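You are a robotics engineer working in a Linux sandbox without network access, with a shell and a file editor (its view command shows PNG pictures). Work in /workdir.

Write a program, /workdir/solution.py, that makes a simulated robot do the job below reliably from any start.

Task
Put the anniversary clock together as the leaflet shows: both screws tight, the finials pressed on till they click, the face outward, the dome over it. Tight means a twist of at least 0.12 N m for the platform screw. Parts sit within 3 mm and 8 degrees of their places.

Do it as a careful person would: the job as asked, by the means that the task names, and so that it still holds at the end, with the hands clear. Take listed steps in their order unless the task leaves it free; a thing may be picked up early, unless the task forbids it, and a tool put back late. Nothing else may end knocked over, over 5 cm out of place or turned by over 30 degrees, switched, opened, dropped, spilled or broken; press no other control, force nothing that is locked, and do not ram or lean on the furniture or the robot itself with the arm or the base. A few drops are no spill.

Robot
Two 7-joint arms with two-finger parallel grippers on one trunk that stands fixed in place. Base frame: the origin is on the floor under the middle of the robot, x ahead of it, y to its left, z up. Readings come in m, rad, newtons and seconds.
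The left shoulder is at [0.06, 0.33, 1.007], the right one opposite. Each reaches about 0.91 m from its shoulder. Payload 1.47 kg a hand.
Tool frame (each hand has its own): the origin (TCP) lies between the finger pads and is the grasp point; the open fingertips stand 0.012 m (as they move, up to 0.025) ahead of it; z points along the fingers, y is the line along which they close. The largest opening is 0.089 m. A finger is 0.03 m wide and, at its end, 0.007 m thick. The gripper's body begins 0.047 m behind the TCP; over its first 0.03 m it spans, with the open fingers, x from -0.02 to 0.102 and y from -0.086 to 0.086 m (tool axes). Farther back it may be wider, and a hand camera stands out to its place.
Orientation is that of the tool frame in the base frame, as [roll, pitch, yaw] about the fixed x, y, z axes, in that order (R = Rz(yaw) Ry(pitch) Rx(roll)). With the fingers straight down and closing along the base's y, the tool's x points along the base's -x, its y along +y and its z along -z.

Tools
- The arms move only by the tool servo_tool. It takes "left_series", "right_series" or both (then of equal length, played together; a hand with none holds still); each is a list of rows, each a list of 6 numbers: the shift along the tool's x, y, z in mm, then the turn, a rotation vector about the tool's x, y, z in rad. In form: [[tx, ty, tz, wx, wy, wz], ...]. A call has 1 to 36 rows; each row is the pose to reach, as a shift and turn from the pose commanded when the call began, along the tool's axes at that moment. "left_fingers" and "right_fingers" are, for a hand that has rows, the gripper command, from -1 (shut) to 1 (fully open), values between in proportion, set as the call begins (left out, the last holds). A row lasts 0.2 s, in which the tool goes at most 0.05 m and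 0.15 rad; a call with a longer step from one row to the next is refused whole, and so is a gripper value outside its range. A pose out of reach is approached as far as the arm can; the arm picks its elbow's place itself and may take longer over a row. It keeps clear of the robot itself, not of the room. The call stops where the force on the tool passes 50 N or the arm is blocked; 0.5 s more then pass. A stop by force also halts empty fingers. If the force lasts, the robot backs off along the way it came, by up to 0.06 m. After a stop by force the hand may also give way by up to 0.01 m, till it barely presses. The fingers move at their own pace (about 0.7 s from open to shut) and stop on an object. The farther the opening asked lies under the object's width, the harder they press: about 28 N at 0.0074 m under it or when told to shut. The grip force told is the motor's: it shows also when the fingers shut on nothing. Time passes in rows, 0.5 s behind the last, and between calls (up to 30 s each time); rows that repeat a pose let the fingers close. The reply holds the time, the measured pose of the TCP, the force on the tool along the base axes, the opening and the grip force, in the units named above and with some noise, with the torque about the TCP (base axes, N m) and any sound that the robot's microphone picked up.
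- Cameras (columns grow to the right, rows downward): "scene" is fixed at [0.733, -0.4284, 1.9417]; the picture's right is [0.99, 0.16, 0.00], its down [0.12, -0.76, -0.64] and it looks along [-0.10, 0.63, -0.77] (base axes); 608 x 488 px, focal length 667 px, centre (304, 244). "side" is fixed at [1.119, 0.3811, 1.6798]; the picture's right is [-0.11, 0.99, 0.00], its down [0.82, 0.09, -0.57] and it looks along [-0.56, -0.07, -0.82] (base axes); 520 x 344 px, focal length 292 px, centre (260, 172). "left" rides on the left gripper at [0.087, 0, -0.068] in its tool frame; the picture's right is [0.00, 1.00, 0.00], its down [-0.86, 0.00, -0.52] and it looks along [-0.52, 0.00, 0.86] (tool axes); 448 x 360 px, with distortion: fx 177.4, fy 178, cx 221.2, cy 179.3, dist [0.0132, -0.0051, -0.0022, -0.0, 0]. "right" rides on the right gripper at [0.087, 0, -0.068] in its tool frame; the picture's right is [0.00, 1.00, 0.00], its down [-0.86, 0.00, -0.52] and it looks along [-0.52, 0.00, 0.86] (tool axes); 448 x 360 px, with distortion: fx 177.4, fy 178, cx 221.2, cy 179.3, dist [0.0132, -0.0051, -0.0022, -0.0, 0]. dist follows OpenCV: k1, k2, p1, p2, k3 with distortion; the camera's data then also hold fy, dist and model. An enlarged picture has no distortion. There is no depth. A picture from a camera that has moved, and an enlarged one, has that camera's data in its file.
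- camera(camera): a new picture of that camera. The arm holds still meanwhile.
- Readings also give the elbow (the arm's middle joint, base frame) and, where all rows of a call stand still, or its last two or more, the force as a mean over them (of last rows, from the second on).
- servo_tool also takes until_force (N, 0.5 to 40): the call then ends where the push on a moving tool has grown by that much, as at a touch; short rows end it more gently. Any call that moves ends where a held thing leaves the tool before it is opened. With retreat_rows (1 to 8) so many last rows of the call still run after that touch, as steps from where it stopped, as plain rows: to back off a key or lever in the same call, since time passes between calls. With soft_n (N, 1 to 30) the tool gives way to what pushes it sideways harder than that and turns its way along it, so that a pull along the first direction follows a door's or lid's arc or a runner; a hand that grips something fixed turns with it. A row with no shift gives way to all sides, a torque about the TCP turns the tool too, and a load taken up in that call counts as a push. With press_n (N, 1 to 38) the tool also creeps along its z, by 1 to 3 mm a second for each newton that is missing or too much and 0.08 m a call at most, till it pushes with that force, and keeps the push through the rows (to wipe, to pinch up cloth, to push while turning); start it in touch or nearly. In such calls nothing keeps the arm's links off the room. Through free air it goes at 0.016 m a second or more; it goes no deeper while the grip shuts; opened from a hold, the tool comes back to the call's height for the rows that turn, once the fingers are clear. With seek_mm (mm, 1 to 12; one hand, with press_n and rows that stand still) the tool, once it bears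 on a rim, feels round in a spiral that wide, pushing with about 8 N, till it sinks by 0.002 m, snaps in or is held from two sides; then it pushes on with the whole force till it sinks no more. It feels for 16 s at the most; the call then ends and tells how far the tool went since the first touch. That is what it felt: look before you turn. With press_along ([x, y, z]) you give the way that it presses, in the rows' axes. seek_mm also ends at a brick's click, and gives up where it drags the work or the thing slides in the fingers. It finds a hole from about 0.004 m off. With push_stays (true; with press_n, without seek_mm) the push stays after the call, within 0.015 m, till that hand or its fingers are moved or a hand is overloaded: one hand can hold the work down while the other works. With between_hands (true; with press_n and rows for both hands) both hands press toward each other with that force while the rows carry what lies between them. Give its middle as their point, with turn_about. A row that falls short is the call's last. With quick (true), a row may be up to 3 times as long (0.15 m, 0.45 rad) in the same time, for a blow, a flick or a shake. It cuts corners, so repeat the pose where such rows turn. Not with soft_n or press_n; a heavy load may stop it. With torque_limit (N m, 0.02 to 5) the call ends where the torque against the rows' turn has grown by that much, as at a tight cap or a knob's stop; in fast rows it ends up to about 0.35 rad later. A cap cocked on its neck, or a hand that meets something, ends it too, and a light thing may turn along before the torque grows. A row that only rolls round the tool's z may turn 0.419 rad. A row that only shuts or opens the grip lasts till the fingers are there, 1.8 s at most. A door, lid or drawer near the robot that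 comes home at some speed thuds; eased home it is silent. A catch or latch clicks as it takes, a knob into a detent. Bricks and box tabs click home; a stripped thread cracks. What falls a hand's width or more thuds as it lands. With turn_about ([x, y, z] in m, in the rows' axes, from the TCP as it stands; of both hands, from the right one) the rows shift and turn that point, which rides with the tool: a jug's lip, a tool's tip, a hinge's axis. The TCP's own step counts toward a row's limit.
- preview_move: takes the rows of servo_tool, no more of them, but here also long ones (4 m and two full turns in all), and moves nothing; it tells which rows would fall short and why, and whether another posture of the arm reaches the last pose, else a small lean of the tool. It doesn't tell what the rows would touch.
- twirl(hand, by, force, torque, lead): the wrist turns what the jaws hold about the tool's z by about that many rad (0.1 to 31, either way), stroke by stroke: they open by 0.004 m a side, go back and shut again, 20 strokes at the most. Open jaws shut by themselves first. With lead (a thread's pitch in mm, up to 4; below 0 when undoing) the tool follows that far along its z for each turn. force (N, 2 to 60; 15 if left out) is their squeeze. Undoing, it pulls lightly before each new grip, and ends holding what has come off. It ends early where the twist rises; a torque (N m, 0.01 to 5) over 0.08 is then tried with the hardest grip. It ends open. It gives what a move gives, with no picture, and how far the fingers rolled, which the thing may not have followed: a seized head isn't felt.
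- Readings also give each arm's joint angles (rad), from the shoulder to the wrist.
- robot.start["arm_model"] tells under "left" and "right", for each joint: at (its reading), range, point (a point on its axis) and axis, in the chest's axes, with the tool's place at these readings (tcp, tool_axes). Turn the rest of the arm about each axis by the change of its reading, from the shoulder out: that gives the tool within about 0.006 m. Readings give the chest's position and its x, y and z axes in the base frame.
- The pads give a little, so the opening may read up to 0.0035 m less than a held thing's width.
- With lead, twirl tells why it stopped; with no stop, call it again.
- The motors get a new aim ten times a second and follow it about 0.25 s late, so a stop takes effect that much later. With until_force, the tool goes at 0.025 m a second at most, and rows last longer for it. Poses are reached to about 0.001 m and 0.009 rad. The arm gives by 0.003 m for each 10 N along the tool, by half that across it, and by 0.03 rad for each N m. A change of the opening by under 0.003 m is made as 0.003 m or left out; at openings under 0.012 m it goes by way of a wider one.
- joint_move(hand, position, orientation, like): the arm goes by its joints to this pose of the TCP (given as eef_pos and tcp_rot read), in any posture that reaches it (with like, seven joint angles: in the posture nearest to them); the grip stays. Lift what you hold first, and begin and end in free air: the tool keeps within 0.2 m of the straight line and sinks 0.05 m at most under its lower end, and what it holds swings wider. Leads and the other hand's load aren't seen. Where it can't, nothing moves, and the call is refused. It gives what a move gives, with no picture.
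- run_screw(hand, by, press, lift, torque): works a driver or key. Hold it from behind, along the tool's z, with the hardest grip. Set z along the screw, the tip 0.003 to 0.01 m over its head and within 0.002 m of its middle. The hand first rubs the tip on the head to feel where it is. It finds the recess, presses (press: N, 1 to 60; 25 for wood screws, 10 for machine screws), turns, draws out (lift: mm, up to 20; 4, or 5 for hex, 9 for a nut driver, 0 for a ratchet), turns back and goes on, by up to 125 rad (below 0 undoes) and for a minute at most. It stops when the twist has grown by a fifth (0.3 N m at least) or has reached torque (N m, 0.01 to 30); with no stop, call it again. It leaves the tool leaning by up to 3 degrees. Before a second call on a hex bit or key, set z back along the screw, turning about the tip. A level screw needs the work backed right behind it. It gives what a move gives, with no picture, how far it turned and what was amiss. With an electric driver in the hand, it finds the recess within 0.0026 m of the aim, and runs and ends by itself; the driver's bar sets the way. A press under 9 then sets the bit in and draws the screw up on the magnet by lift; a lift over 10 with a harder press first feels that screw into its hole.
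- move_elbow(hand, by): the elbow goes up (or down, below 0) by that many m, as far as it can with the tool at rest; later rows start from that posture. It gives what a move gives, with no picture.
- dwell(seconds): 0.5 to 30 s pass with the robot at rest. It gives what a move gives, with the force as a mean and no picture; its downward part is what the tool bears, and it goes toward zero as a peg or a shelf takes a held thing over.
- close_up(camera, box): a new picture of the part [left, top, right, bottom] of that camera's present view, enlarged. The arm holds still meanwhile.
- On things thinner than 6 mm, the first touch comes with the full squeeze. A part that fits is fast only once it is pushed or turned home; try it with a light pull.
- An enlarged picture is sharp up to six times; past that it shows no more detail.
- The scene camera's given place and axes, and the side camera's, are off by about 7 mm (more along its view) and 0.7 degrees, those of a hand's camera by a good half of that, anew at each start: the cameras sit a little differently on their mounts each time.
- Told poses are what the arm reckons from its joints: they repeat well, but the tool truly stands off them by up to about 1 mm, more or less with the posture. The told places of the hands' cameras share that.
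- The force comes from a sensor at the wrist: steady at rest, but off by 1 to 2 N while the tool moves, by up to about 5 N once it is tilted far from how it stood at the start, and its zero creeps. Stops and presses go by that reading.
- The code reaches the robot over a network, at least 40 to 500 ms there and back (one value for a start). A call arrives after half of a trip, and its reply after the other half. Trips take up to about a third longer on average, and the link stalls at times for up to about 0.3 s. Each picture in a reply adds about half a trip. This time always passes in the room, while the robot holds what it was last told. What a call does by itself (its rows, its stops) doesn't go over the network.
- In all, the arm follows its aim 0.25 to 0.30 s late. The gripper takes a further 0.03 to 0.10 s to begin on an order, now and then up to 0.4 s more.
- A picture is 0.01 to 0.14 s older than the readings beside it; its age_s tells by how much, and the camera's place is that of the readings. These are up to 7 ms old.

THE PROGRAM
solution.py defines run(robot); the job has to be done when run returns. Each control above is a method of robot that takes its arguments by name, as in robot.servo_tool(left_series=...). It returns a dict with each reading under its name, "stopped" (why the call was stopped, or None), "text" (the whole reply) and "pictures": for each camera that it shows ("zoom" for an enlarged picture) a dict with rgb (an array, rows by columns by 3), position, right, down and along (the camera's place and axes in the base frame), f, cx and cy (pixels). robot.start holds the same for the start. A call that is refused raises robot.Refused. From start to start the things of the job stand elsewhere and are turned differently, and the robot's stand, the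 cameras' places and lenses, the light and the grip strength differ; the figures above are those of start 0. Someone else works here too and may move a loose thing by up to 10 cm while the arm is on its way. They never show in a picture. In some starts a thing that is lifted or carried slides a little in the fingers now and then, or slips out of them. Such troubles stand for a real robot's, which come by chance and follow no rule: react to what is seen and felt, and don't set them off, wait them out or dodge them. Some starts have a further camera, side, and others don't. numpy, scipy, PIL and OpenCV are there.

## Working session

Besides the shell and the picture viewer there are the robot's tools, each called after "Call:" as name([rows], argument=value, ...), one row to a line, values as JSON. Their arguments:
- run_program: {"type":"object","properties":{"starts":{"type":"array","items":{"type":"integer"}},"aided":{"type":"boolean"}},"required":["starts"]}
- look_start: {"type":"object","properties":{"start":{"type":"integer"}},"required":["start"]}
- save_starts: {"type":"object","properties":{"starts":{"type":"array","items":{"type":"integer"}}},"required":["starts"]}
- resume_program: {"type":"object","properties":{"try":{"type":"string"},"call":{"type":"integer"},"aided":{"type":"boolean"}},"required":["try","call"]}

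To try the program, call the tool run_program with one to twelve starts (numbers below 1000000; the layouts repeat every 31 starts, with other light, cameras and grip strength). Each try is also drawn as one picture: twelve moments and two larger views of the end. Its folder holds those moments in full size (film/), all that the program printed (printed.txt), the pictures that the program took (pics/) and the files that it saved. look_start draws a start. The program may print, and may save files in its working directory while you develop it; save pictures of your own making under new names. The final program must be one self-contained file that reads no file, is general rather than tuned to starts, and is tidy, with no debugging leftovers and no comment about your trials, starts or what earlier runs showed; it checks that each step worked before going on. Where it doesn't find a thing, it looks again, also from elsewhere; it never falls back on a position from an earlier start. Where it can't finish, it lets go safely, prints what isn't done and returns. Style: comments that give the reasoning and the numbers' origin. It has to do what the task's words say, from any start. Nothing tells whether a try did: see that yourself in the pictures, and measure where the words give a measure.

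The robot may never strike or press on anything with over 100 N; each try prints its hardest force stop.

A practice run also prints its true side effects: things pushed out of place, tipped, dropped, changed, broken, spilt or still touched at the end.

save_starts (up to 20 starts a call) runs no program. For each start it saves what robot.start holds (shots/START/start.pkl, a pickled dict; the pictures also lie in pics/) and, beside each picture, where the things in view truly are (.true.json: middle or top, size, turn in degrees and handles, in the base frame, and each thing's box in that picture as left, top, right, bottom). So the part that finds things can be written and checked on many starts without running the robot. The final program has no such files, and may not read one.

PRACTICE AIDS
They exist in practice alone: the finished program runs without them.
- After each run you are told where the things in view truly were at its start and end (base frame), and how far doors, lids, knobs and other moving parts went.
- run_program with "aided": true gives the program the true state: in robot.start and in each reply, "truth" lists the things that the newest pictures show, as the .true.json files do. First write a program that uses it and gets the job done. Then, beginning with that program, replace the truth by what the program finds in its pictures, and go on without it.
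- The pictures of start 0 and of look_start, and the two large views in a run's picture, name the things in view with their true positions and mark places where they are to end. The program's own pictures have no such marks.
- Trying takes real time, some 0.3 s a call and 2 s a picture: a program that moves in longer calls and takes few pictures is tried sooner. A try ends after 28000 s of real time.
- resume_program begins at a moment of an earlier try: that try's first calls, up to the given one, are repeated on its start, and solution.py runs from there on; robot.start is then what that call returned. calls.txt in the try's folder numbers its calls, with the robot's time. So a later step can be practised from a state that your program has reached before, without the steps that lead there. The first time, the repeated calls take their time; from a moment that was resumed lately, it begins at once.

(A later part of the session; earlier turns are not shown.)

```bash
cd /workdir; cat src/h_hands.py
```

```text
# ---------------------------------------------------------------- looking, picking up and putting down

class Hands:
    def __init__(self, robot):
        self.robot, self.link = robot, Link(robot)
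        self.arms = [Arm(self.link, name) for name in HANDS]
        self.lens = {name: robot.start["pictures"][name] for name in HANDS}
        self.world, self.surveyed = None, False
        self.latest = None    # the arm that last went to work somewhere, and its pose there

    # ------------------------------------------------------------ moving

    def room(self, arm, but=(), extra=None):
        """What is in this arm's way; unless told otherwise, the other hand is taken to be at rest."""
        return Room(self.world, [*but, *(arm.held or ())[:1]], [(HAND, self.other(arm).rest)] if extra is None else extra)

    def other(self, arm):
        return self.arms[arm is self.arms[0]]

    def move(self, arm, *stations, **options):
        why = arm.go(*stations, **options)
        if why:
            raise Stuck(f"the {arm.name} arm stopped: {why}")

    def cross_over(self, arm, goal, *then, opening=None, gaps=(0.012, 0.004)):
        other = self.other(arm)
        beside = [(HAND, other.pose)] + [(thing.solid, other.pose @ pose) for thing, pose in filter(None, [other.held])]
        room, widest = self.room(arm, extra=beside), max(arm.opening, opening or 0)
        way = next(filter(None, (route(arm, room, goal, widest, gap) for gap in gaps)), None)
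        if not way:
            raise NoWay("no free way for the hand")
        up, postures, down = way
        if up:
            self.move(arm, *up)
        for joints in postures:
            arm.swing_to(joints)
        self.move(arm, *down, *then, opening=opening)

    def park(self, arm):
        if norm((arm.pose - arm.rest)[:3, 3]) > 0.02:
            self.cross_over(arm, arm.rest)

    def travel(self, arm, goal, *then, opening=None):
        if then:
            self.latest = arm, goal
        self.park(self.other(arm))
        try:
            self.cross_over(arm, goal, *then, opening=opening, gaps=[0.012])
        except NoWay:    # from the rest there may be one
            self.park(arm)
            self.cross_over(arm, goal, *then, opening=opening)

    # ------------------------------------------------------------ pictures

    def enlarged(self, arm, centre, half):
        """An undistorted picture of a part of the hand camera's field: its centre and half its height in pixels."""
        size = np.array(self.lens[arm.name]["rgb"].shape[1::-1])
        half = np.clip(half, size[1] / 12, size[1] / 2) * size / size[1]
        centre = np.clip(centre, half, size - half)
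        box = [int(round(v)) for v in (*(centre - half), *(centre + half))]
        # A picture is older than the pose told with it, so it only counts if the arm has not moved meanwhile.
        before = (arm.pose @ CAMERA_MOUNT)[:3, 3]
        for _ in range(5):
            picture = self.robot.close_up(camera=arm.name, box=box)["pictures"]["zoom"]
            if norm(picture["position"] - before) < 0.35 * MM:
                break
            before = np.array(picture["position"])
        return picture

    def view(self, arm, picture):
        view = View(picture, arm.eye)
        view.hidden_by = [(fingers(arm.opening), view.tool)]
        return view

    def snap(self, arm, point, radius):
        lens = self.lens[arm.name]
        x, y, z = apply(inv(arm.pose @ CAMERA_MOUNT @ arm.eye.offset), point)
        scale = lens["f"] / max(z, 0.03)
        centre = np.array([lens["cx"] + x * scale, lens["cy"] + y * scale])
        return self.view(arm, self.enlarged(arm, centre, radius * scale * np.hypot(1, np.hypot(x, y) / z)))

    def panorama(self, arm):
        """The hand camera's field above the fingers, three times as sharp, from six enlarged pictures."""
        lens, whole = self.lens[arm.name], None
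        height, width = lens["rgb"].shape[:2]
        for place in itertools.product((1 / 6, 3 / 6, 5 / 6), (1 / 6, 3 / 6)):
            tile = self.enlarged(arm, np.multiply(place, (width, height)), height / 6 + 3)
            whole = whole or dict(tile, rgb=np.zeros((2 * height, 3 * width, 3), np.uint8),
                                  **{key: 3 * lens[key] for key in ("f", "cx", "cy")})
            s = whole["f"] / tile["f"]
            to_whole = np.array([[s, 0, whole["cx"] - s * tile["cx"]], [0, s, whole["cy"] - s * tile["cy"]]])
            cv2.warpAffine(tile["rgb"], to_whole, (3 * width, 2 * height), whole["rgb"], borderMode=cv2.BORDER_TRANSPARENT)
        return self.view(arm, whole)

    def vantage(self, arm, point, radius, earlier, barred, distance=None, slant=0.6, bearings=(0, -0.35), facing=UP):
        """A pose from which the camera sees a place freely, from another side than the earlier views, and unlike the barred ones.

        About 35 degrees off the vertical is best: from straight above, flat brass glares white.
        """
        room, out = self.room(arm), azimuth(point - arm.shoulder)
        tools = np.array([arm.posed(point, np.sin(lean) * level(out + side) - np.cos(lean) * UP, twist)
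                          for lean, side in [(0, 0)] + list(itertools.product((0.3, 0.55, 0.8, 1.05), (-1, -0.5, 0, 0.5, 1)))
                          for twist in np.arange(-2.4, 2.5, 0.4)])
        options = []
        for far, bearing in itertools.product((1, 1.25, 1.6, 2.1), bearings):
            way = far * (distance or max(0.15, 0.09 + 1.3 * radius))
            T = tools.copy()
            T[:, :3, 3] = point - T[:, :3, :3] @ apply(CAMERA_MOUNT, way * np.array([0, np.sin(bearing), np.cos(bearing)]))
            sight = (T @ CAMERA_MOUNT)[:, :3, 3] - point
            sight /= lengths(sight)[:, None]
            cost = (arm.strain(T) + 2 * np.abs(np.arccos(sight[:, 2]) - slant) + 1.5 * (far - 1)
                    + 0.5 * lengths(T[:, :3, 3] - arm.pose[:3, 3]) + 8 * np.maximum(0.35 - np.abs(sight @ facing), 0))
            cost[(T[:, 2, :3] @ hand_shape(FULL_OPENING)[1].T).min(1) + T[:, 2, 3] < self.world.unseen] = np.inf
            for camera in earlier:
                cost += 3 * np.maximum(0.8 - np.arccos(np.clip(sight @ unit(camera[:3, 3] - point), -1, 1)), 0)
            for other in barred:
                cost += 5 * np.maximum(1 - lengths((T - other)[:, :3, 3]) / 0.1, 0)
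            options += [(c, pose, s, way) for c, pose, s in zip(cost, T, sight) if np.isfinite(c)]
        best = np.inf, None
        for cost, T, sight, way in sorted(options, key=lambda option: option[0]):
            if cost >= best[0]:
                break
            along = (room.coarse - point) @ sight
            aside = lengths(room.coarse - point - np.outer(along, sight))
            cost += 2 * ((along > radius + 0.008) & (along < way) & (aside < min(radius, 0.02) + 0.006)).any()
            if (cost < best[0] and room.free(arm, T, FULL_OPENING if arm.held is None else arm.opening) > 0.015
                    and room.suits(arm, T)):
                best = cost, T
        if best[1] is None:
            raise Trouble("no place to look from")
        return best[1]

    def take_post(self, arm, point, radius, earlier, **wishes):
        barred = []
        for _ in range(4):
            barred.append(self.vantage(arm, point, radius, earlier, barred, **wishes))
            with contextlib.suppress(NoWay):
                return self.travel(arm, barred[-1], opening=None if arm.held else FULL_OPENING)
        raise Trouble("no way to a place to look from")

    def look(self, arm, point, radius, earlier=(), **wishes):
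        self.take_post(arm, point, radius, [view.pose for view in earlier], **wishes)
        return self.snap(arm, point, radius + 0.012)

    def refit(self, thing, views, prior=FREE, reach=3 * MM, pose=None):
        """The thing's pose by these views, and how much of its outline they bear out."""
        others = self.world.near(thing.middle, thing.solid.radius + 0.06, [thing] + [a.held[0] for a in self.arms if a.held])
        guess = thing.pose if pose is None else pose
        pose, share = fit(thing.solid, guess, views, prior, others, reach)
        if thing.solid is DOME:    # from above, its thin ring is seen edge-on and hardly shows
            share = max(share, fit(KNOB, pose, views, belief([3e-4] * 3 + [1e-3] * 3), others, MM)[1])
        if thing.solid is FACE and sum(dial_shows(view, pose, others) for view in views) < -0.08:
            share = 0.0
        if thing.kind.round:    # its spin doesn't show, and must not wander
            pose = pose @ turn(z=-to_row(inv(guess) @ pose)[5])
        return pose, share

    # ------------------------------------------------------------ picking up and putting down

    def pick(self, plan, views):
        arm, grip, thing = plan.arm, plan.grip, plan.thing
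        spin = inv(thing.pose) @ plan.taken
        self.travel(arm, backed(plan.taken @ grip.pose, 0.04),
                    backed(plan.taken @ grip.pose, 0.022), opening=grip.width + plan.spare + 0.01)
        # A last look, for someone may have moved it meanwhile.
        view = self.snap(arm, thing.middle, thing.solid.radius + 0.008)
        pose, share = self.refit(thing, views + [view], self.resting_belief(thing.pose))
        _, there = self.refit(thing, [view], belief([3e-4] * 3 + [0.02] * 3), MM, pose)
        self.note("last look", thing, pose, [view], share, there)
        if there < (0.2 if thing.solid is SCREW else 0.3):    # steel has faint edges on the grey table
            thing.share = 0.0
            raise Trouble(f"the {thing.kind.name} is no longer where it was")
        thing.pose = pose
        goal = pose @ spin @ grip.pose
        self.move(arm, backed(goal, 0.02), backed(goal, 0.012), opening=grip.width + plan.spare, step=0.008)
        self.grasp(plan, pose @ spin)
        self.move(arm, backed(arm.aim, 0.012), backed(arm.aim, 0.04), step=0.012)

    def grasp(self, plan, pose):
        """The last stretch to a part that has this pose, and the grip."""
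        arm, grip, thing, goal = plan.arm, plan.grip, plan.thing, pose @ plan.grip.pose
        thing.share = 0.0
        if arm.go(goal, step=2 * MM, until_force=4) and norm(arm.pose[:3, 3] - goal[:3, 3]) > 2 * MM:
            raise Stuck(f"the fingers met something on their way to the {thing.kind.name}")
        arm.grip(0 if grip.rough else max(grip.width - 0.008, 0))
        self.note("grip", thing.kind.name, grip.width, arm.opening, to_row(inv(goal) @ arm.pose) * 1000)
        # A bulky part that is only to be moved may as well be held askew.
        askew = (2 * MM < arm.opening - grip.width < 8 * MM and thing.kind.name in ("movement", "face", "platform")
                 and not plan.seat)
        if grip.rough or askew:
            grip = plan.grip = Grip(grip.solid, grip.pose, grip.point, max(arm.opening, 4 * MM), grip.cost, rough=True)
        if abs(arm.opening - grip.width) > (4.5 if thing.solid is SCREWDRIVER else 2) * MM:    # its handle isn't round
            raise Stuck(f"the fingers closed to {arm.opening / MM:.1f} mm on the {thing.kind.name}")
        # The pads centre the part and square it up; only its place and lean in their plane stay as they were.
        at_point = inv(grip.pose) @ shift(*grip.point)
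        at_point[:3, :3] = np.eye(3)
        error = to_row(inv(at_point) @ inv(arm.pose) @ goal @ at_point) * [1, 0, 1, 0, 1, 0]
        arm.gripped = at_point @ from_row(error) @ inv(at_point) @ inv(grip.pose)
        arm.held, arm.plan, arm.width = (thing, arm.gripped), plan, arm.opening

    def meeting(self, giver, plan):
        """A pose of the held part that suits both hands, and its spin in the taking one.

        It lies low, off the clock and well inside the table's edge, so that little would come of it if the part fell.
        """
        taker, room, options = plan.arm, self.room(giver, extra=()), []
        driver, rim = plan.thing.solid is SCREWDRIVER, ConvexHull(self.world.top).equations
        turns = np.concatenate([frame([0, 0, 0], np.sin(tilt) * level(s * bearing) + np.cos(tilt) * UP, UP) @ ROUND
                                for tilt in ((0.6, 0.8, 1.0) if driver else (0.8, 1.0, 1.2, 1.4))
                                for bearing in (1.6, 2.0, 2.4) for s in SIDES])
        for *place, height in itertools.product((0.46, 0.54, 0.62, 0.68, 0.74), np.arange(-0.12, 0.29, 0.08), (0.14, 0.2, 0.26, 0.34)):
            poses, inside = shift(*place, self.world.table + height) @ turns, -(rim[:, :2] @ place + rim[:, 2]).max()
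            risk = 4 * height + 8 * max(0.18 - inside, 0) + 15 * max(0.15 - norm(place - self.base.middle[:2]), 0)
            for spin in spins(4) if driver else spins(4)[1::2]:    # the driver's handle has four flats
                hands = (giver, poses @ inv(giver.held[1])), (taker, poses @ spin @ plan.grip.pose)
                cost = sum(np.maximum(arm.strain(T), arm.strain(T @ shift(z=-0.08))) + T[:, 2, 2]
                           + np.where(T[:, 1, 2] * arm.shoulder[1] < -0.1, 0, np.inf) for arm, T in hands)
                options += [(cost[k] + risk, poses[k], spin) for k in np.argsort(cost)[:12:3] if np.isfinite(cost[k])]
        for _, pose, spin in sorted(options, key=lambda option: option[0]):
            if all(room.free(arm, T, 0.05) > 0.015 and room.suits(arm, T)
                   for arm, at in ((giver, pose @ inv(giver.held[1])), (taker, pose @ spin @ plan.grip.pose))
                   for T in (at, at @ shift(z=-0.08))):
                self.note("meeting", pose[:3, 3] * 1000, pose[:3, 2], _)
                return pose, spin
        raise Trouble("no place where the hands can meet")

    def hand_over(self, giver):
        plan = giver.plan.passes_to
        taker, (pose, spin) = plan.arm, self.meeting(giver, plan)
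        self.travel(giver, pose @ inv(giver.held[1]))
        (self.sight_blade if plan.thing.solid is SCREWDRIVER else self.feel_hold)(giver)
        pose = giver.pose @ giver.held[1] @ spin
        self.cross_over(taker, *[pose @ plan.grip.pose @ shift(z=-back) for back in (0.08, 0.035)], opening=plan.grip.width + 0.016)
        try:
            self.grasp(plan, self.sight_offer(plan, pose) if plan.thing.solid is SCREW else pose)
            plan.passes_to = giver.plan
        finally:    # one hand keeps it, whatever happens
            free = giver if taker.held else taker
            free.held = None
            free.grip(free.opening + 0.016)
            self.move(free, free.aim @ shift(z=-0.08), step=0.015)
        return taker

    def sight_offer(self, plan, pose):
        """The two arms disagree by a millimetre or two, so the taking hand looks at the screw from two sides."""
        arm, giver, views = plan.arm, self.other(plan.arm), []
        for aside, back, opening in ((-0.06, 0.03, 0.04), (0, 0.008, 0.02)):
            self.move(arm, pose @ plan.grip.pose @ shift(aside, 0, -back), opening=opening, step=0.015)
            views.append(self.snap(arm, apply(pose, SCREW.middle), 0.014))
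< truncated lines 250-374 >
..., the nearer arm has room behind it, back to the other shoulder.
        """
        ahead = [apply(inv(self.world.centre), arm.shoulder)[1] for arm in self.arms]
        for arm, own in zip(self.arms, ahead):
            arm.rear += max(own - min(ahead) - 0.1, 0)
            rests = [arm.posed(arm.shoulder + 0.4 * level(np.sign(arm.shoulder[1]) * bearing) + 0.2 * UP, -UP, 0)
                     for bearing in np.arange(0.3, -0.45, -0.1)]
            arm.rest = max(rests, key=lambda T: min(self.room(arm, extra=()).free(arm, T, FULL_OPENING), 0.015))

    def nearer_arm(self, point):
        return min(self.arms, key=lambda arm: norm(arm.shoulder - point))

    def sight_fingers(self, arm, opening):
        """The fingers are the camera's best yardstick: they stand at a known place, right where the work is."""
        arm.grip(opening)
        view = self.snap(arm, apply(arm.pose, [0, 0, 0.008]), opening / 2 + 0.022)
        (solid, pose), view.hidden_by = view.hidden_by[0], []
        self.sightings.append(Sighting(solid, pose, belief([1e-5] * 6), [view]))

    def overview(self, afresh):
        """Two panoramas of each third of the table, the outer ones by their own hands; afresh, from other sides than before."""
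        views, thirds = [], [apply(self.world.centre, [along, 0.02, 0]) for along in (-0.28, 0, 0.28)]
        for k in sorted(range(3), key=lambda k: min(norm(thirds[k] - arm.pose[:3, 3]) for arm in self.arms)):
            arm = [self.arms[0], self.nearer_arm(thirds[1]), self.arms[1]][k]
            earlier = self.vantages.get(k, [])[-2:] if afresh else []
            for opening in (0.05, 0.02):
                self.take_post(arm, thirds[k], 0.02, earlier, distance=0.42, slant=0.4, bearings=(-0.25,))
                views.append(self.panorama(arm))
                earlier.append(views[-1].pose)
                if k not in self.vantages:
                    self.sight_fingers(arm, opening)
            self.vantages[k] = earlier
        return views

    def measure_boards(self, views):
        world = self.world
        poses = find_boards(views, world.table + BOARD_THICK) or [board.pose for board in world.boards]
        prior = belief([0.02, 0.02, 1e-4 if self.base else 0.02, 1e-3, 1e-3, 0.1])
        if self.base:
            for board, pose in zip(world.boards, poses):
                board.pose = fit(board.solid, pose, views, prior, reach=0.012, rounds=6)[0]
            return
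        boards = [Sighting(board.solid, pose, prior, views) for board, pose in zip(world.boards, poses)]
        calibrate(boards, 0.014)
        self.sightings += boards
        calibrate(self.sightings, 0.006)
        # A board's dark side blends with its edge, which makes it seem a millimetre lower than it is.
        self.set_table(np.mean([board.pose[2, 3] for board in boards]) + MM - BOARD_THICK, boards)
        around = np.vstack([apply(board.pose, 1.15 * board.solid.cloud) for board in boards])
        for eye in {view.eye for view in views}:
            samples = [view.tones[..., 2][tuple(pixels[view.inside(pixels)].astype(int).T[::-1])]
                       for view in views if view.eye is eye for pixels in [view.project(around)]]
            eye.table_red = np.percentile(np.concatenate(samples), 40)

    def set_table(self, height, boards):
        self.world.table = height
        for board, seen in zip(self.world.boards, boards):
            board.pose = raised(seen.pose, height + BOARD_THICK - seen.pose[2, 3])

    def sight_base(self, base):
        """The base's pose by three close views. Only its rods and what is on them tell its turn, so every turn is tried."""
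        arm, views = self.nearer_arm(base.middle), []
        for _ in range(3):
            views.append(self.look(arm, base.middle, 0.075, views))
        load = [(thing.solid, inv(base.pose) @ thing.pose) for thing in self.world.parts if thing.host]
        upper = Solid([Piece(apply(T, piece.points) / MM, piece.stuff)
                       for solid, T in [(RODS, np.eye(4))] + load for piece in solid.pieces])
        near = self.world.near(base.middle, 0.15, [thing for thing in self.world.parts if thing.host or thing is base])
        pose, share = fit(DISC, upright(base.pose), views, belief([0.005] * 3 + [1e-3] * 3), near, 4 * MM)
        if share < 0.4:
            raise Trouble("the base is not where it was")
        pose, share = max((fit(upper, pose @ turn(z=yaw), views, belief([2e-4] * 3 + [1e-3, 1e-3, 0.1]), [(DISC, pose)], rounds=3)
                           for yaw in np.radians(np.arange(-90, 90, 6))), key=lambda fitted: fitted[1])
        self.note("base turn", Thing(upper, pose), pose, views, share, to_row(inv(base.pose) @ pose) * 1000)
        if share < 0.3:
            raise Trouble("the base's rods are not to be seen")
        return pose, views

    def adopt_base(self, base):
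        """The close views of the base also settle the table's height and the rest of the camera's offset."""
        pose, views = self.sight_base(base)
        boards, prior, others = self.sightings[-2:], belief([0.005, 0.005, 0.005, 1e-3, 1e-3, 0.1]), []
        with contextlib.suppress(Trouble):
            for _ in range(3):
                others.append(self.look(self.other(self.nearer_arm(base.middle)), base.middle, 0.075, others))
        # Each arm has its own errors, so each gets its own pose of the base.
        self.sightings += [Sighting(BASE, pose, prior, seen) for seen in (others, views)]
        calibrate(self.sightings, 3 * MM)
        calibrate(self.sightings, 2 * MM)
        self.note("bases", (self.sightings[-1].pose - self.sightings[-2].pose)[:3, 3] * 1000, len(others), [to_row(arm.eye.offset) * 1000 for arm in self.arms])
        base.pose = self.sightings[-1].pose
        self.set_table(base.pose[2, 3], boards)
        self.base, self.sightings = base, []

    def follow_base(self, pose, noise):
        """Believe a new pose of the base only if it differs by more than the noise of the views that gave it."""
        ends = [(s * ROD * MM, 0, 0) for s in SIDES]
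        if lengths((apply(pose, ends) - apply(self.base.pose, ends))[:, :2]).max() > noise:
            self.world.shift_with_load(self.base, raised(pose, self.base.pose[2, 3] - pose[2, 3]))

    def survey(self, afresh=False):
        """Find anew where everything is; only what is already fitted on the base is kept."""
        world = self.world
        world.doubt()
        views = self.overview(afresh)
        self.measure_boards(views)
        self.take_stock(views)
        if len(world.parts) < sum(kind.count for kind in KINDS.values()) or not world.scenery:
            self.take_stock(views + self.overview(True))
        if not (world.scenery and self.loose(KINDS["base"]) and any(thing.solid is DOME for thing in world.parts)):
            raise Trouble("the base, the dome or the leaflet is nowhere to be seen")
        world.unseen = 0.0
        if self.base:
            self.follow_base(self.sight_base(self.base)[0], MM)
        else:
            self.adopt_base(self.loose(KINDS["base"])[0])

    def take_stock(self, views):
        world = self.world
        coarse = Search(world, views, world.centre[:3, 3], 0.7, 4 * MM)
        world.top = coarse.table_top()
        coarse.keep_to(world.top)
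        for board in world.boards:
            coarse.explain(board)
        world.scenery = list(filter(None, [coarse.leaflet()])) or world.scenery
        screws, world.parts = self.loose(KINDS["screw"]), [thing for thing in world.parts if thing.host]
        search = Search(world, views, world.centre[:3, 3], 0.6, 1.5 * MM)
        search.keep_to(world.top, *world.scenery)
        for thing in world.boards + world.scenery:
            search.explain(thing, 2 * MM if thing in world.boards else 8 * MM)

        base = next(search.parts([KINDS["base"]]), None)
        if self.base:
            if base:    # its turn doesn't show from afar
                self.follow_base(shift(*(base.pose - self.base.pose)[:3, 3]) @ self.base.pose, 3 * MM)
            base = self.base
        world.parts += [base] if base else []
        for thing in world.parts:
            search.explain(thing)
        for spin in ROUND[:12] if base and not self.base else ():    # so far, its rods may stand anywhere round it
            search.explain(Thing(RODS, base.pose @ spin))
        self.enter(search, [search.dome()])
        self.find_small_parts(search, screws)
        self.note("survey", views)

    def enter(self, search, finds):
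        for thing in filter(None, finds):
            self.world.parts.append(thing)
            search.explain(thing)

    def missing(self):
        return [kind for name, kind in KINDS.items()
                if name not in ("base", "dome") and sum(thing.kind is kind for thing in self.world.parts) < kind.count]

    def find_small_parts(self, search, screws):
        parts, untouched = self.world.parts, [weights.copy() for weights in search.open]
        self.enter(search, search.parts(self.missing()))
        # A screw that has been left alone is easily overlooked from afar, so it stays believed in for a while.
        for screw in screws:
            screw.share -= 0.1
            if self.credit(screw) > 0.35 and all(norm(screw.middle - other.middle) > 0.015 for other in self.loose(screw.kind)):
                parts.append(screw)
        # Of finds beyond the kit's count the least clear go, and those that failed a close look.
        extras = [thing for kind in KINDS.values() for thing in
                  sorted((thing for thing in parts if thing.kind is kind), key=self.credit, reverse=True)[kind.count:]]
        parts[:] = [thing for thing in parts if thing not in extras]
        # Most are glints or shadows, but a part of brass may have been taken for another.
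        search.open = untouched
        for thing in parts if self.missing() else ():
            search.explain(thing)
        self.enter(search, (search.identify(thing.middle, self.missing()) for thing in extras if thing.solid is not SCREW))

    def credit(self, thing):
        too_far = norm((thing.middle - self.nearer_arm(thing.middle).shoulder)[:2]) > 0.9
        return thing.share + 9 * bool(thing.host) - 0.3 * (too_far + sum(norm(thing.middle - place) < 0.01 for place in self.blanks))

    def loose(self, kind):
        return [thing for thing in self.world.parts if thing.kind is kind and not thing.host]

    def examine(self, arm, thing):
        """Settle a part's pose from two sides, and from a third if those leave doubt."""
        views = []
        for enough in (None, 0.62, 0.4):
            views.append(self.look(arm, thing.middle, thing.solid.radius, views,
                                   facing=thing.pose[:3, 1] if thing.solid is FACE else UP))
            if enough:
                pose, share = self.likeliest_pose(thing, views)
                self.note("examine", thing, pose, views, share)
                if share > enough or share > 0.4 and thing.solid.radius > 0.02:
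                    thing.pose = pose
                    return views
        self.blanks.append(thing.middle)
        thing.share = 0.0
        raise Trouble(f"the {thing.kind.name} is not where it was")

    def spots_near(self, thing, views):
        """Where these close views show something unexplained; a fit by edges only finds what is within a few mm."""
        search = Search(self.world, views, thing.middle, 0.03, 0.6 * MM)
        for other in self.world.things:
            if other is not thing and norm(other.middle - thing.middle) < other.solid.radius + 0.07:
                search.explain(other, MM)
        return search.sites()

    def likeliest_pose(self, thing, views):
        """Try the other ways of lying too, which look alike from afar."""
        def merit(fitted):
            # Hidden within a holder, a part would need hardly an edge to fit. And a screw's plain underside is little
            # more than the flange's rim, which fits an upright screw as well.
            plain = thing.solid is SCREW and fitted[0][2, 2] < -0.9
            steepness = 200 if thing.solid.radius < 0.015 else 100
            return fitted[1] - steepness * max(self.world.sunk(thing, fitted[0]) - 1.5 * MM, 0) - 0.1 * plain

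        kind, turns = thing.kind, spins(2) if thing.solid is FACE else spins(1)
        pose, _ = max((self.refit(thing, views, reach=4 * MM, pose=raised(thing.pose @ spin, lift))
                       for lift in (0, 0.006, -0.006) for spin in turns), key=merit)
        middle = pose @ shift(*thing.solid.middle)
        rivals = [pose, thing.pose]
        if kind.name in ("weight", "screw"):
            rivals += [shift(*middle[:3, 3] - apply(T, thing.solid.middle)) @ T for T in rough_poses(kind, 3)]
            places = [thing.middle, middle[:3, 3], *self.spots_near(thing, views)[:2]]
            if len(views) > 2:    # two views left doubt, so search more widely
                places += [thing.middle + 3.5 * MM * level(way) for way in np.arange(6) * np.pi / 3]
            for _ in range(2):    # even in a wrong rest, the best fit comes nearer to the right place
                fits = [self.refit(thing, views, self.resting_belief(T), 3 * MM, shift(*place[:2], self.world.ground(place)) @ T)
                        for T in rough_poses(kind, 3) for place in places]
                rivals += [T for T, _ in fits]
                places = [apply(max(fits, key=merit)[0], thing.solid.middle)]
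            if kind.name == "weight" and max(map(merit, fits)) < 0.8:    # it may lean on something; only its hole tells how
                leaning = [shift(*places[0]) @ yaw @ turn(y=tilt) @ shift(*-WEIGHT.middle) for tilt in (0.5, 1) for yaw in spins(6)]
                rivals += [self.refit(thing, views, pose=T)[0] for T in leaning]
        elif kind.name == "movement":
            rivals.append(middle @ turn(z=np.pi) @ shift(*-thing.solid.middle))
        elif kind.name == "platform":    # its faces differ only by the pins, which can't fail to show if they are on top
            down, up = sorted((pose, pose @ shift(z=PLATFORM_THICK * MM) @ turn(x=np.pi)), key=lambda T: T[2, 2])
            pins = fit(PLATE_PINS, up, views, belief([5e-4] * 3 + [0.01] * 3), [(PLATE, up)], 1.5 * MM)[1]
            self.note("pins", pins)
            rivals = [up if pins > 0.35 else down]
        pose, share = max((self.refit(thing, views, self.resting_belief(T), 1.5 * MM, T) for T in rivals), key=merit)
        # A part that stands nearly upright stands quite upright, unless that fits clearly worse.
        if abs(pose[2, 2]) > 0.99:
            about = shift(*apply(pose, thing.solid.middle))
            level_pose = about @ swing(np.sign(pose[2, 2]) * pose[:3, 2], UP) @ inv(about) @ pose
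            level_pose, level_share = self.refit(thing, views, FLAT, MM, level_pose)
            if level_share > share - 0.04:
                pose, share = level_pose, level_share
        return pose, merit((pose, share))
```

```bash
cd /workdir; sed -n 248,378p src/h_hands.py
```

```text
            self.move(arm, pose @ plan.grip.pose @ shift(aside, 0, -back), opening=opening, step=0.015)
            views.append(self.snap(arm, apply(pose, SCREW.middle), 0.014))
        prior, behind = belief([0.002] * 3 + [0.03, 0.03, 1e-3]), [(fingers(giver.opening), giver.pose)]
        seen, share = max((fit(SCREW, pose @ shift(*np.multiply(off, 1.2 * MM)), views, prior, behind, 1.5 * MM)
                           for off in [np.zeros(3), *np.eye(3), *-np.eye(3)]), key=lambda fitted: fitted[1])
        self.note("offer", plan.thing, seen, views, share, to_row(inv(pose) @ seen) * 1000)
        if share < 0.4:
            raise Trouble("the screw does not show in the other hand")
        pose = shift(*apply(seen, plan.grip.point) - apply(pose, plan.grip.point)) @ pose
        self.move(arm, pose @ plan.grip.pose @ shift(z=-0.008), opening=plan.grip.width + OPEN_BY)
        return pose

    def put_back(self, arm, look=True):
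        if arm.plan.grip in FROM_BEHIND:
            arm = self.hand_over(arm)
        self.set_down(arm, arm.plan.taken, look)

    @staticmethod
    def resting_belief(pose):
        return FLAT if abs(pose[2, 2]) > 0.99999 else FREE

    def pads(self, arm):
        """The tool's axes at the pinched place, in the held part's frame."""
        return inv(arm.gripped) @ shift(*apply(arm.gripped, arm.plan.grip.point))

    @staticmethod
    def feel_hold(arm):
        thing = arm.held[0]
        if arm.opening < max(arm.plan.grip.width - 7 * MM, MM):    # the fingers have closed on nothing
            arm.held = None
        if abs(arm.opening - arm.width) > (4 if thing.solid is SCREWDRIVER else 2.5) * MM or not arm.held:
            raise Trouble(f"the {thing.kind.name} has slipped")

    def in_hand(self, arm):
        """Look at the held part, and allow for any slide in the fingers."""
        if arm.held[0].solid is SCREWDRIVER:
            return self.sight_blade(arm)
        self.feel_hold(arm)
        thing, pose, pads = arm.held[0], arm.gripped, self.pads(arm)
        view = self.snap(arm, apply(arm.pose @ pose, thing.solid.middle), thing.solid.radius + 0.008)
        held, reach = view.tool @ pose, 1.5 * MM + 0.03 * thing.solid.radius
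        sway = 1e-4 if thing.solid is DOME else 0.005    # its faint ring, far down, tells less than the pads do
        seen, share = self.refit(thing, [view], belief([4e-4, 2e-4, 8e-4, sway, 2 * sway, sway], pads), reach, held)
        if share < 0.55:
            # It may have slid down or swung. One view shows little of that, so it has to fit clearly better.
            prior = belief([8e-4, 2e-4, 15e-4, 1.6 * sway, 8 * sway, 1.6 * sway], pads)
            slid = max((self.refit(thing, [view], prior, reach, backed(held @ pads, -drop * MM) @ turn(y=lean) @ inv(pads))
                        for drop in (0, 3, 6, 9) for lean in (0, 24 * sway, -24 * sway)), key=lambda fitted: fitted[1])
            if slid[1] > max(share + 0.18, 0.66):
                seen, share = slid
                arm.gripped = inv(view.tool) @ seen
        if share < 0.25:
            raise Trouble(f"the {thing.kind.name} does not sit in the fingers as it was taken")
        self.note("in hand", thing, seen, [view], share, to_row(inv(pads) @ inv(pose) @ inv(view.tool) @ seen @ pads) * 1000)
        arm.held = thing, inv(view.tool) @ seen

    def sight_blade(self, arm):
        """The screwdriver may have swung between the pads; its blade shows best by how much."""
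        self.feel_hold(arm)
        (driver, before), pads = arm.held, self.pads(arm)
        view = self.snap(arm, apply(arm.pose @ before, BLADE.middle), 0.02)
        prior, held = belief([1e-4, 1e-4, 1e-4, 0.02, 0.04, 0.02], pads), view.tool @ before
        guesses = [held @ pads @ turn(x, y) @ inv(pads) for x in (-0.015, 0.015) for y in np.arange(-0.12, 0.13, 0.03)]
        for solid in (BLADE, BLADE_AND_SHAFT):    # before the robot's own dark stand, only the steel has clear edges
            pose, share = max((fit(solid, T, [view], prior, [(HANDLE, T)], 2 * MM, spacing=3) for T in guesses),
                              key=lambda fitted: fitted[1] - 10 * norm((fitted[0] - held)[:3, 3]))
            if share > 0.55:
                break
        self.note("blade", Thing(BLADE, pose), pose, [view], share, (pose - held)[:3, 3] * 1000)
        if share < 0.38:
            raise Trouble("the driver's blade is not where it should be")
        arm.held = driver, inv(view.tool) @ pose

    def let_go(self, arm):
        (thing, pose), arm.held = arm.held, None
        thing.pose = arm.pose @ pose
        arm.grip(max(arm.plan.grip.width, arm.opening) + arm.plan.grip.let_go_by)
        self.move(arm, backed(arm.aim, 0.01), backed(arm.aim, 0.04), step=0.015)

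    def set_down(self, arm, pose, look=True):
        def tool(height):
            return raised(pose @ inv(arm.held[1]), height)

        self.travel(arm, tool(0.03), tool(0.014))
        if look and not arm.plan.grip.rough:
            self.in_hand(arm)
        self.move(arm, tool(0.012))
        lowest = apply(pose, arm.held[0].solid.points)
        aloft = (lowest[:, 2] - self.world.ground(lowest)).min() > 0.004 and arm.held[0].solid is WEIGHT
        arm.go(tool(0 if aloft else -0.003), step=1.5 * MM, until_force=3)
        self.note("set down", bool(self.link.reply["stopped"]), (arm.pose[:3, 3] - tool(0)[:3, 3]) * 1000)
        self.let_go(arm)
        if arm.plan.grip.rough:    # it may have tipped over
            self.surveyed = False

    def note(self, *what):
        pass


# ---------------------------------------------------------------- taking stock

DESK = 0.74     # a desk's usual height; only for the first search, after which it is measured


class Scout(Hands):
    def __init__(self, robot):
        super().__init__(robot)
        self.base, self.vantages, self.sightings = None, {}, []
        self.blanks = []    # places where a close look did not bear out a find

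    def glance(self):
        """Find the boards roughly, with all cameras as they stand."""
        pictures = self.robot.start["pictures"]
        for _ in range(3):
            poses = find_boards([View(picture, Eye()) for picture in pictures.values()], DESK + BOARD_THICK)
            if poses:
                self.world = World(DESK)
                self.world.boards = [Thing(solid, T) for solid, T in zip((LEFT_BOARD, RIGHT_BOARD), poses)]
                self.settle_in()
                return
            pictures = {name: self.robot.camera(camera=name)["pictures"][name] for name in pictures}
        raise Trouble("the two boards are nowhere to be seen")

    def settle_in(self):
        """Each hand rests above everything, and as far to its own side as the walls allow.

        Where the robot stands askew to the table, the nearer arm has room behind it, back to the other shoulder.
        """
        ahead = [apply(inv(self.world.centre), arm.shoulder)[1] for arm in self.arms]
        for arm, own in zip(self.arms, ahead):
            arm.rear += max(own - min(ahead) - 0.1, 0)
```

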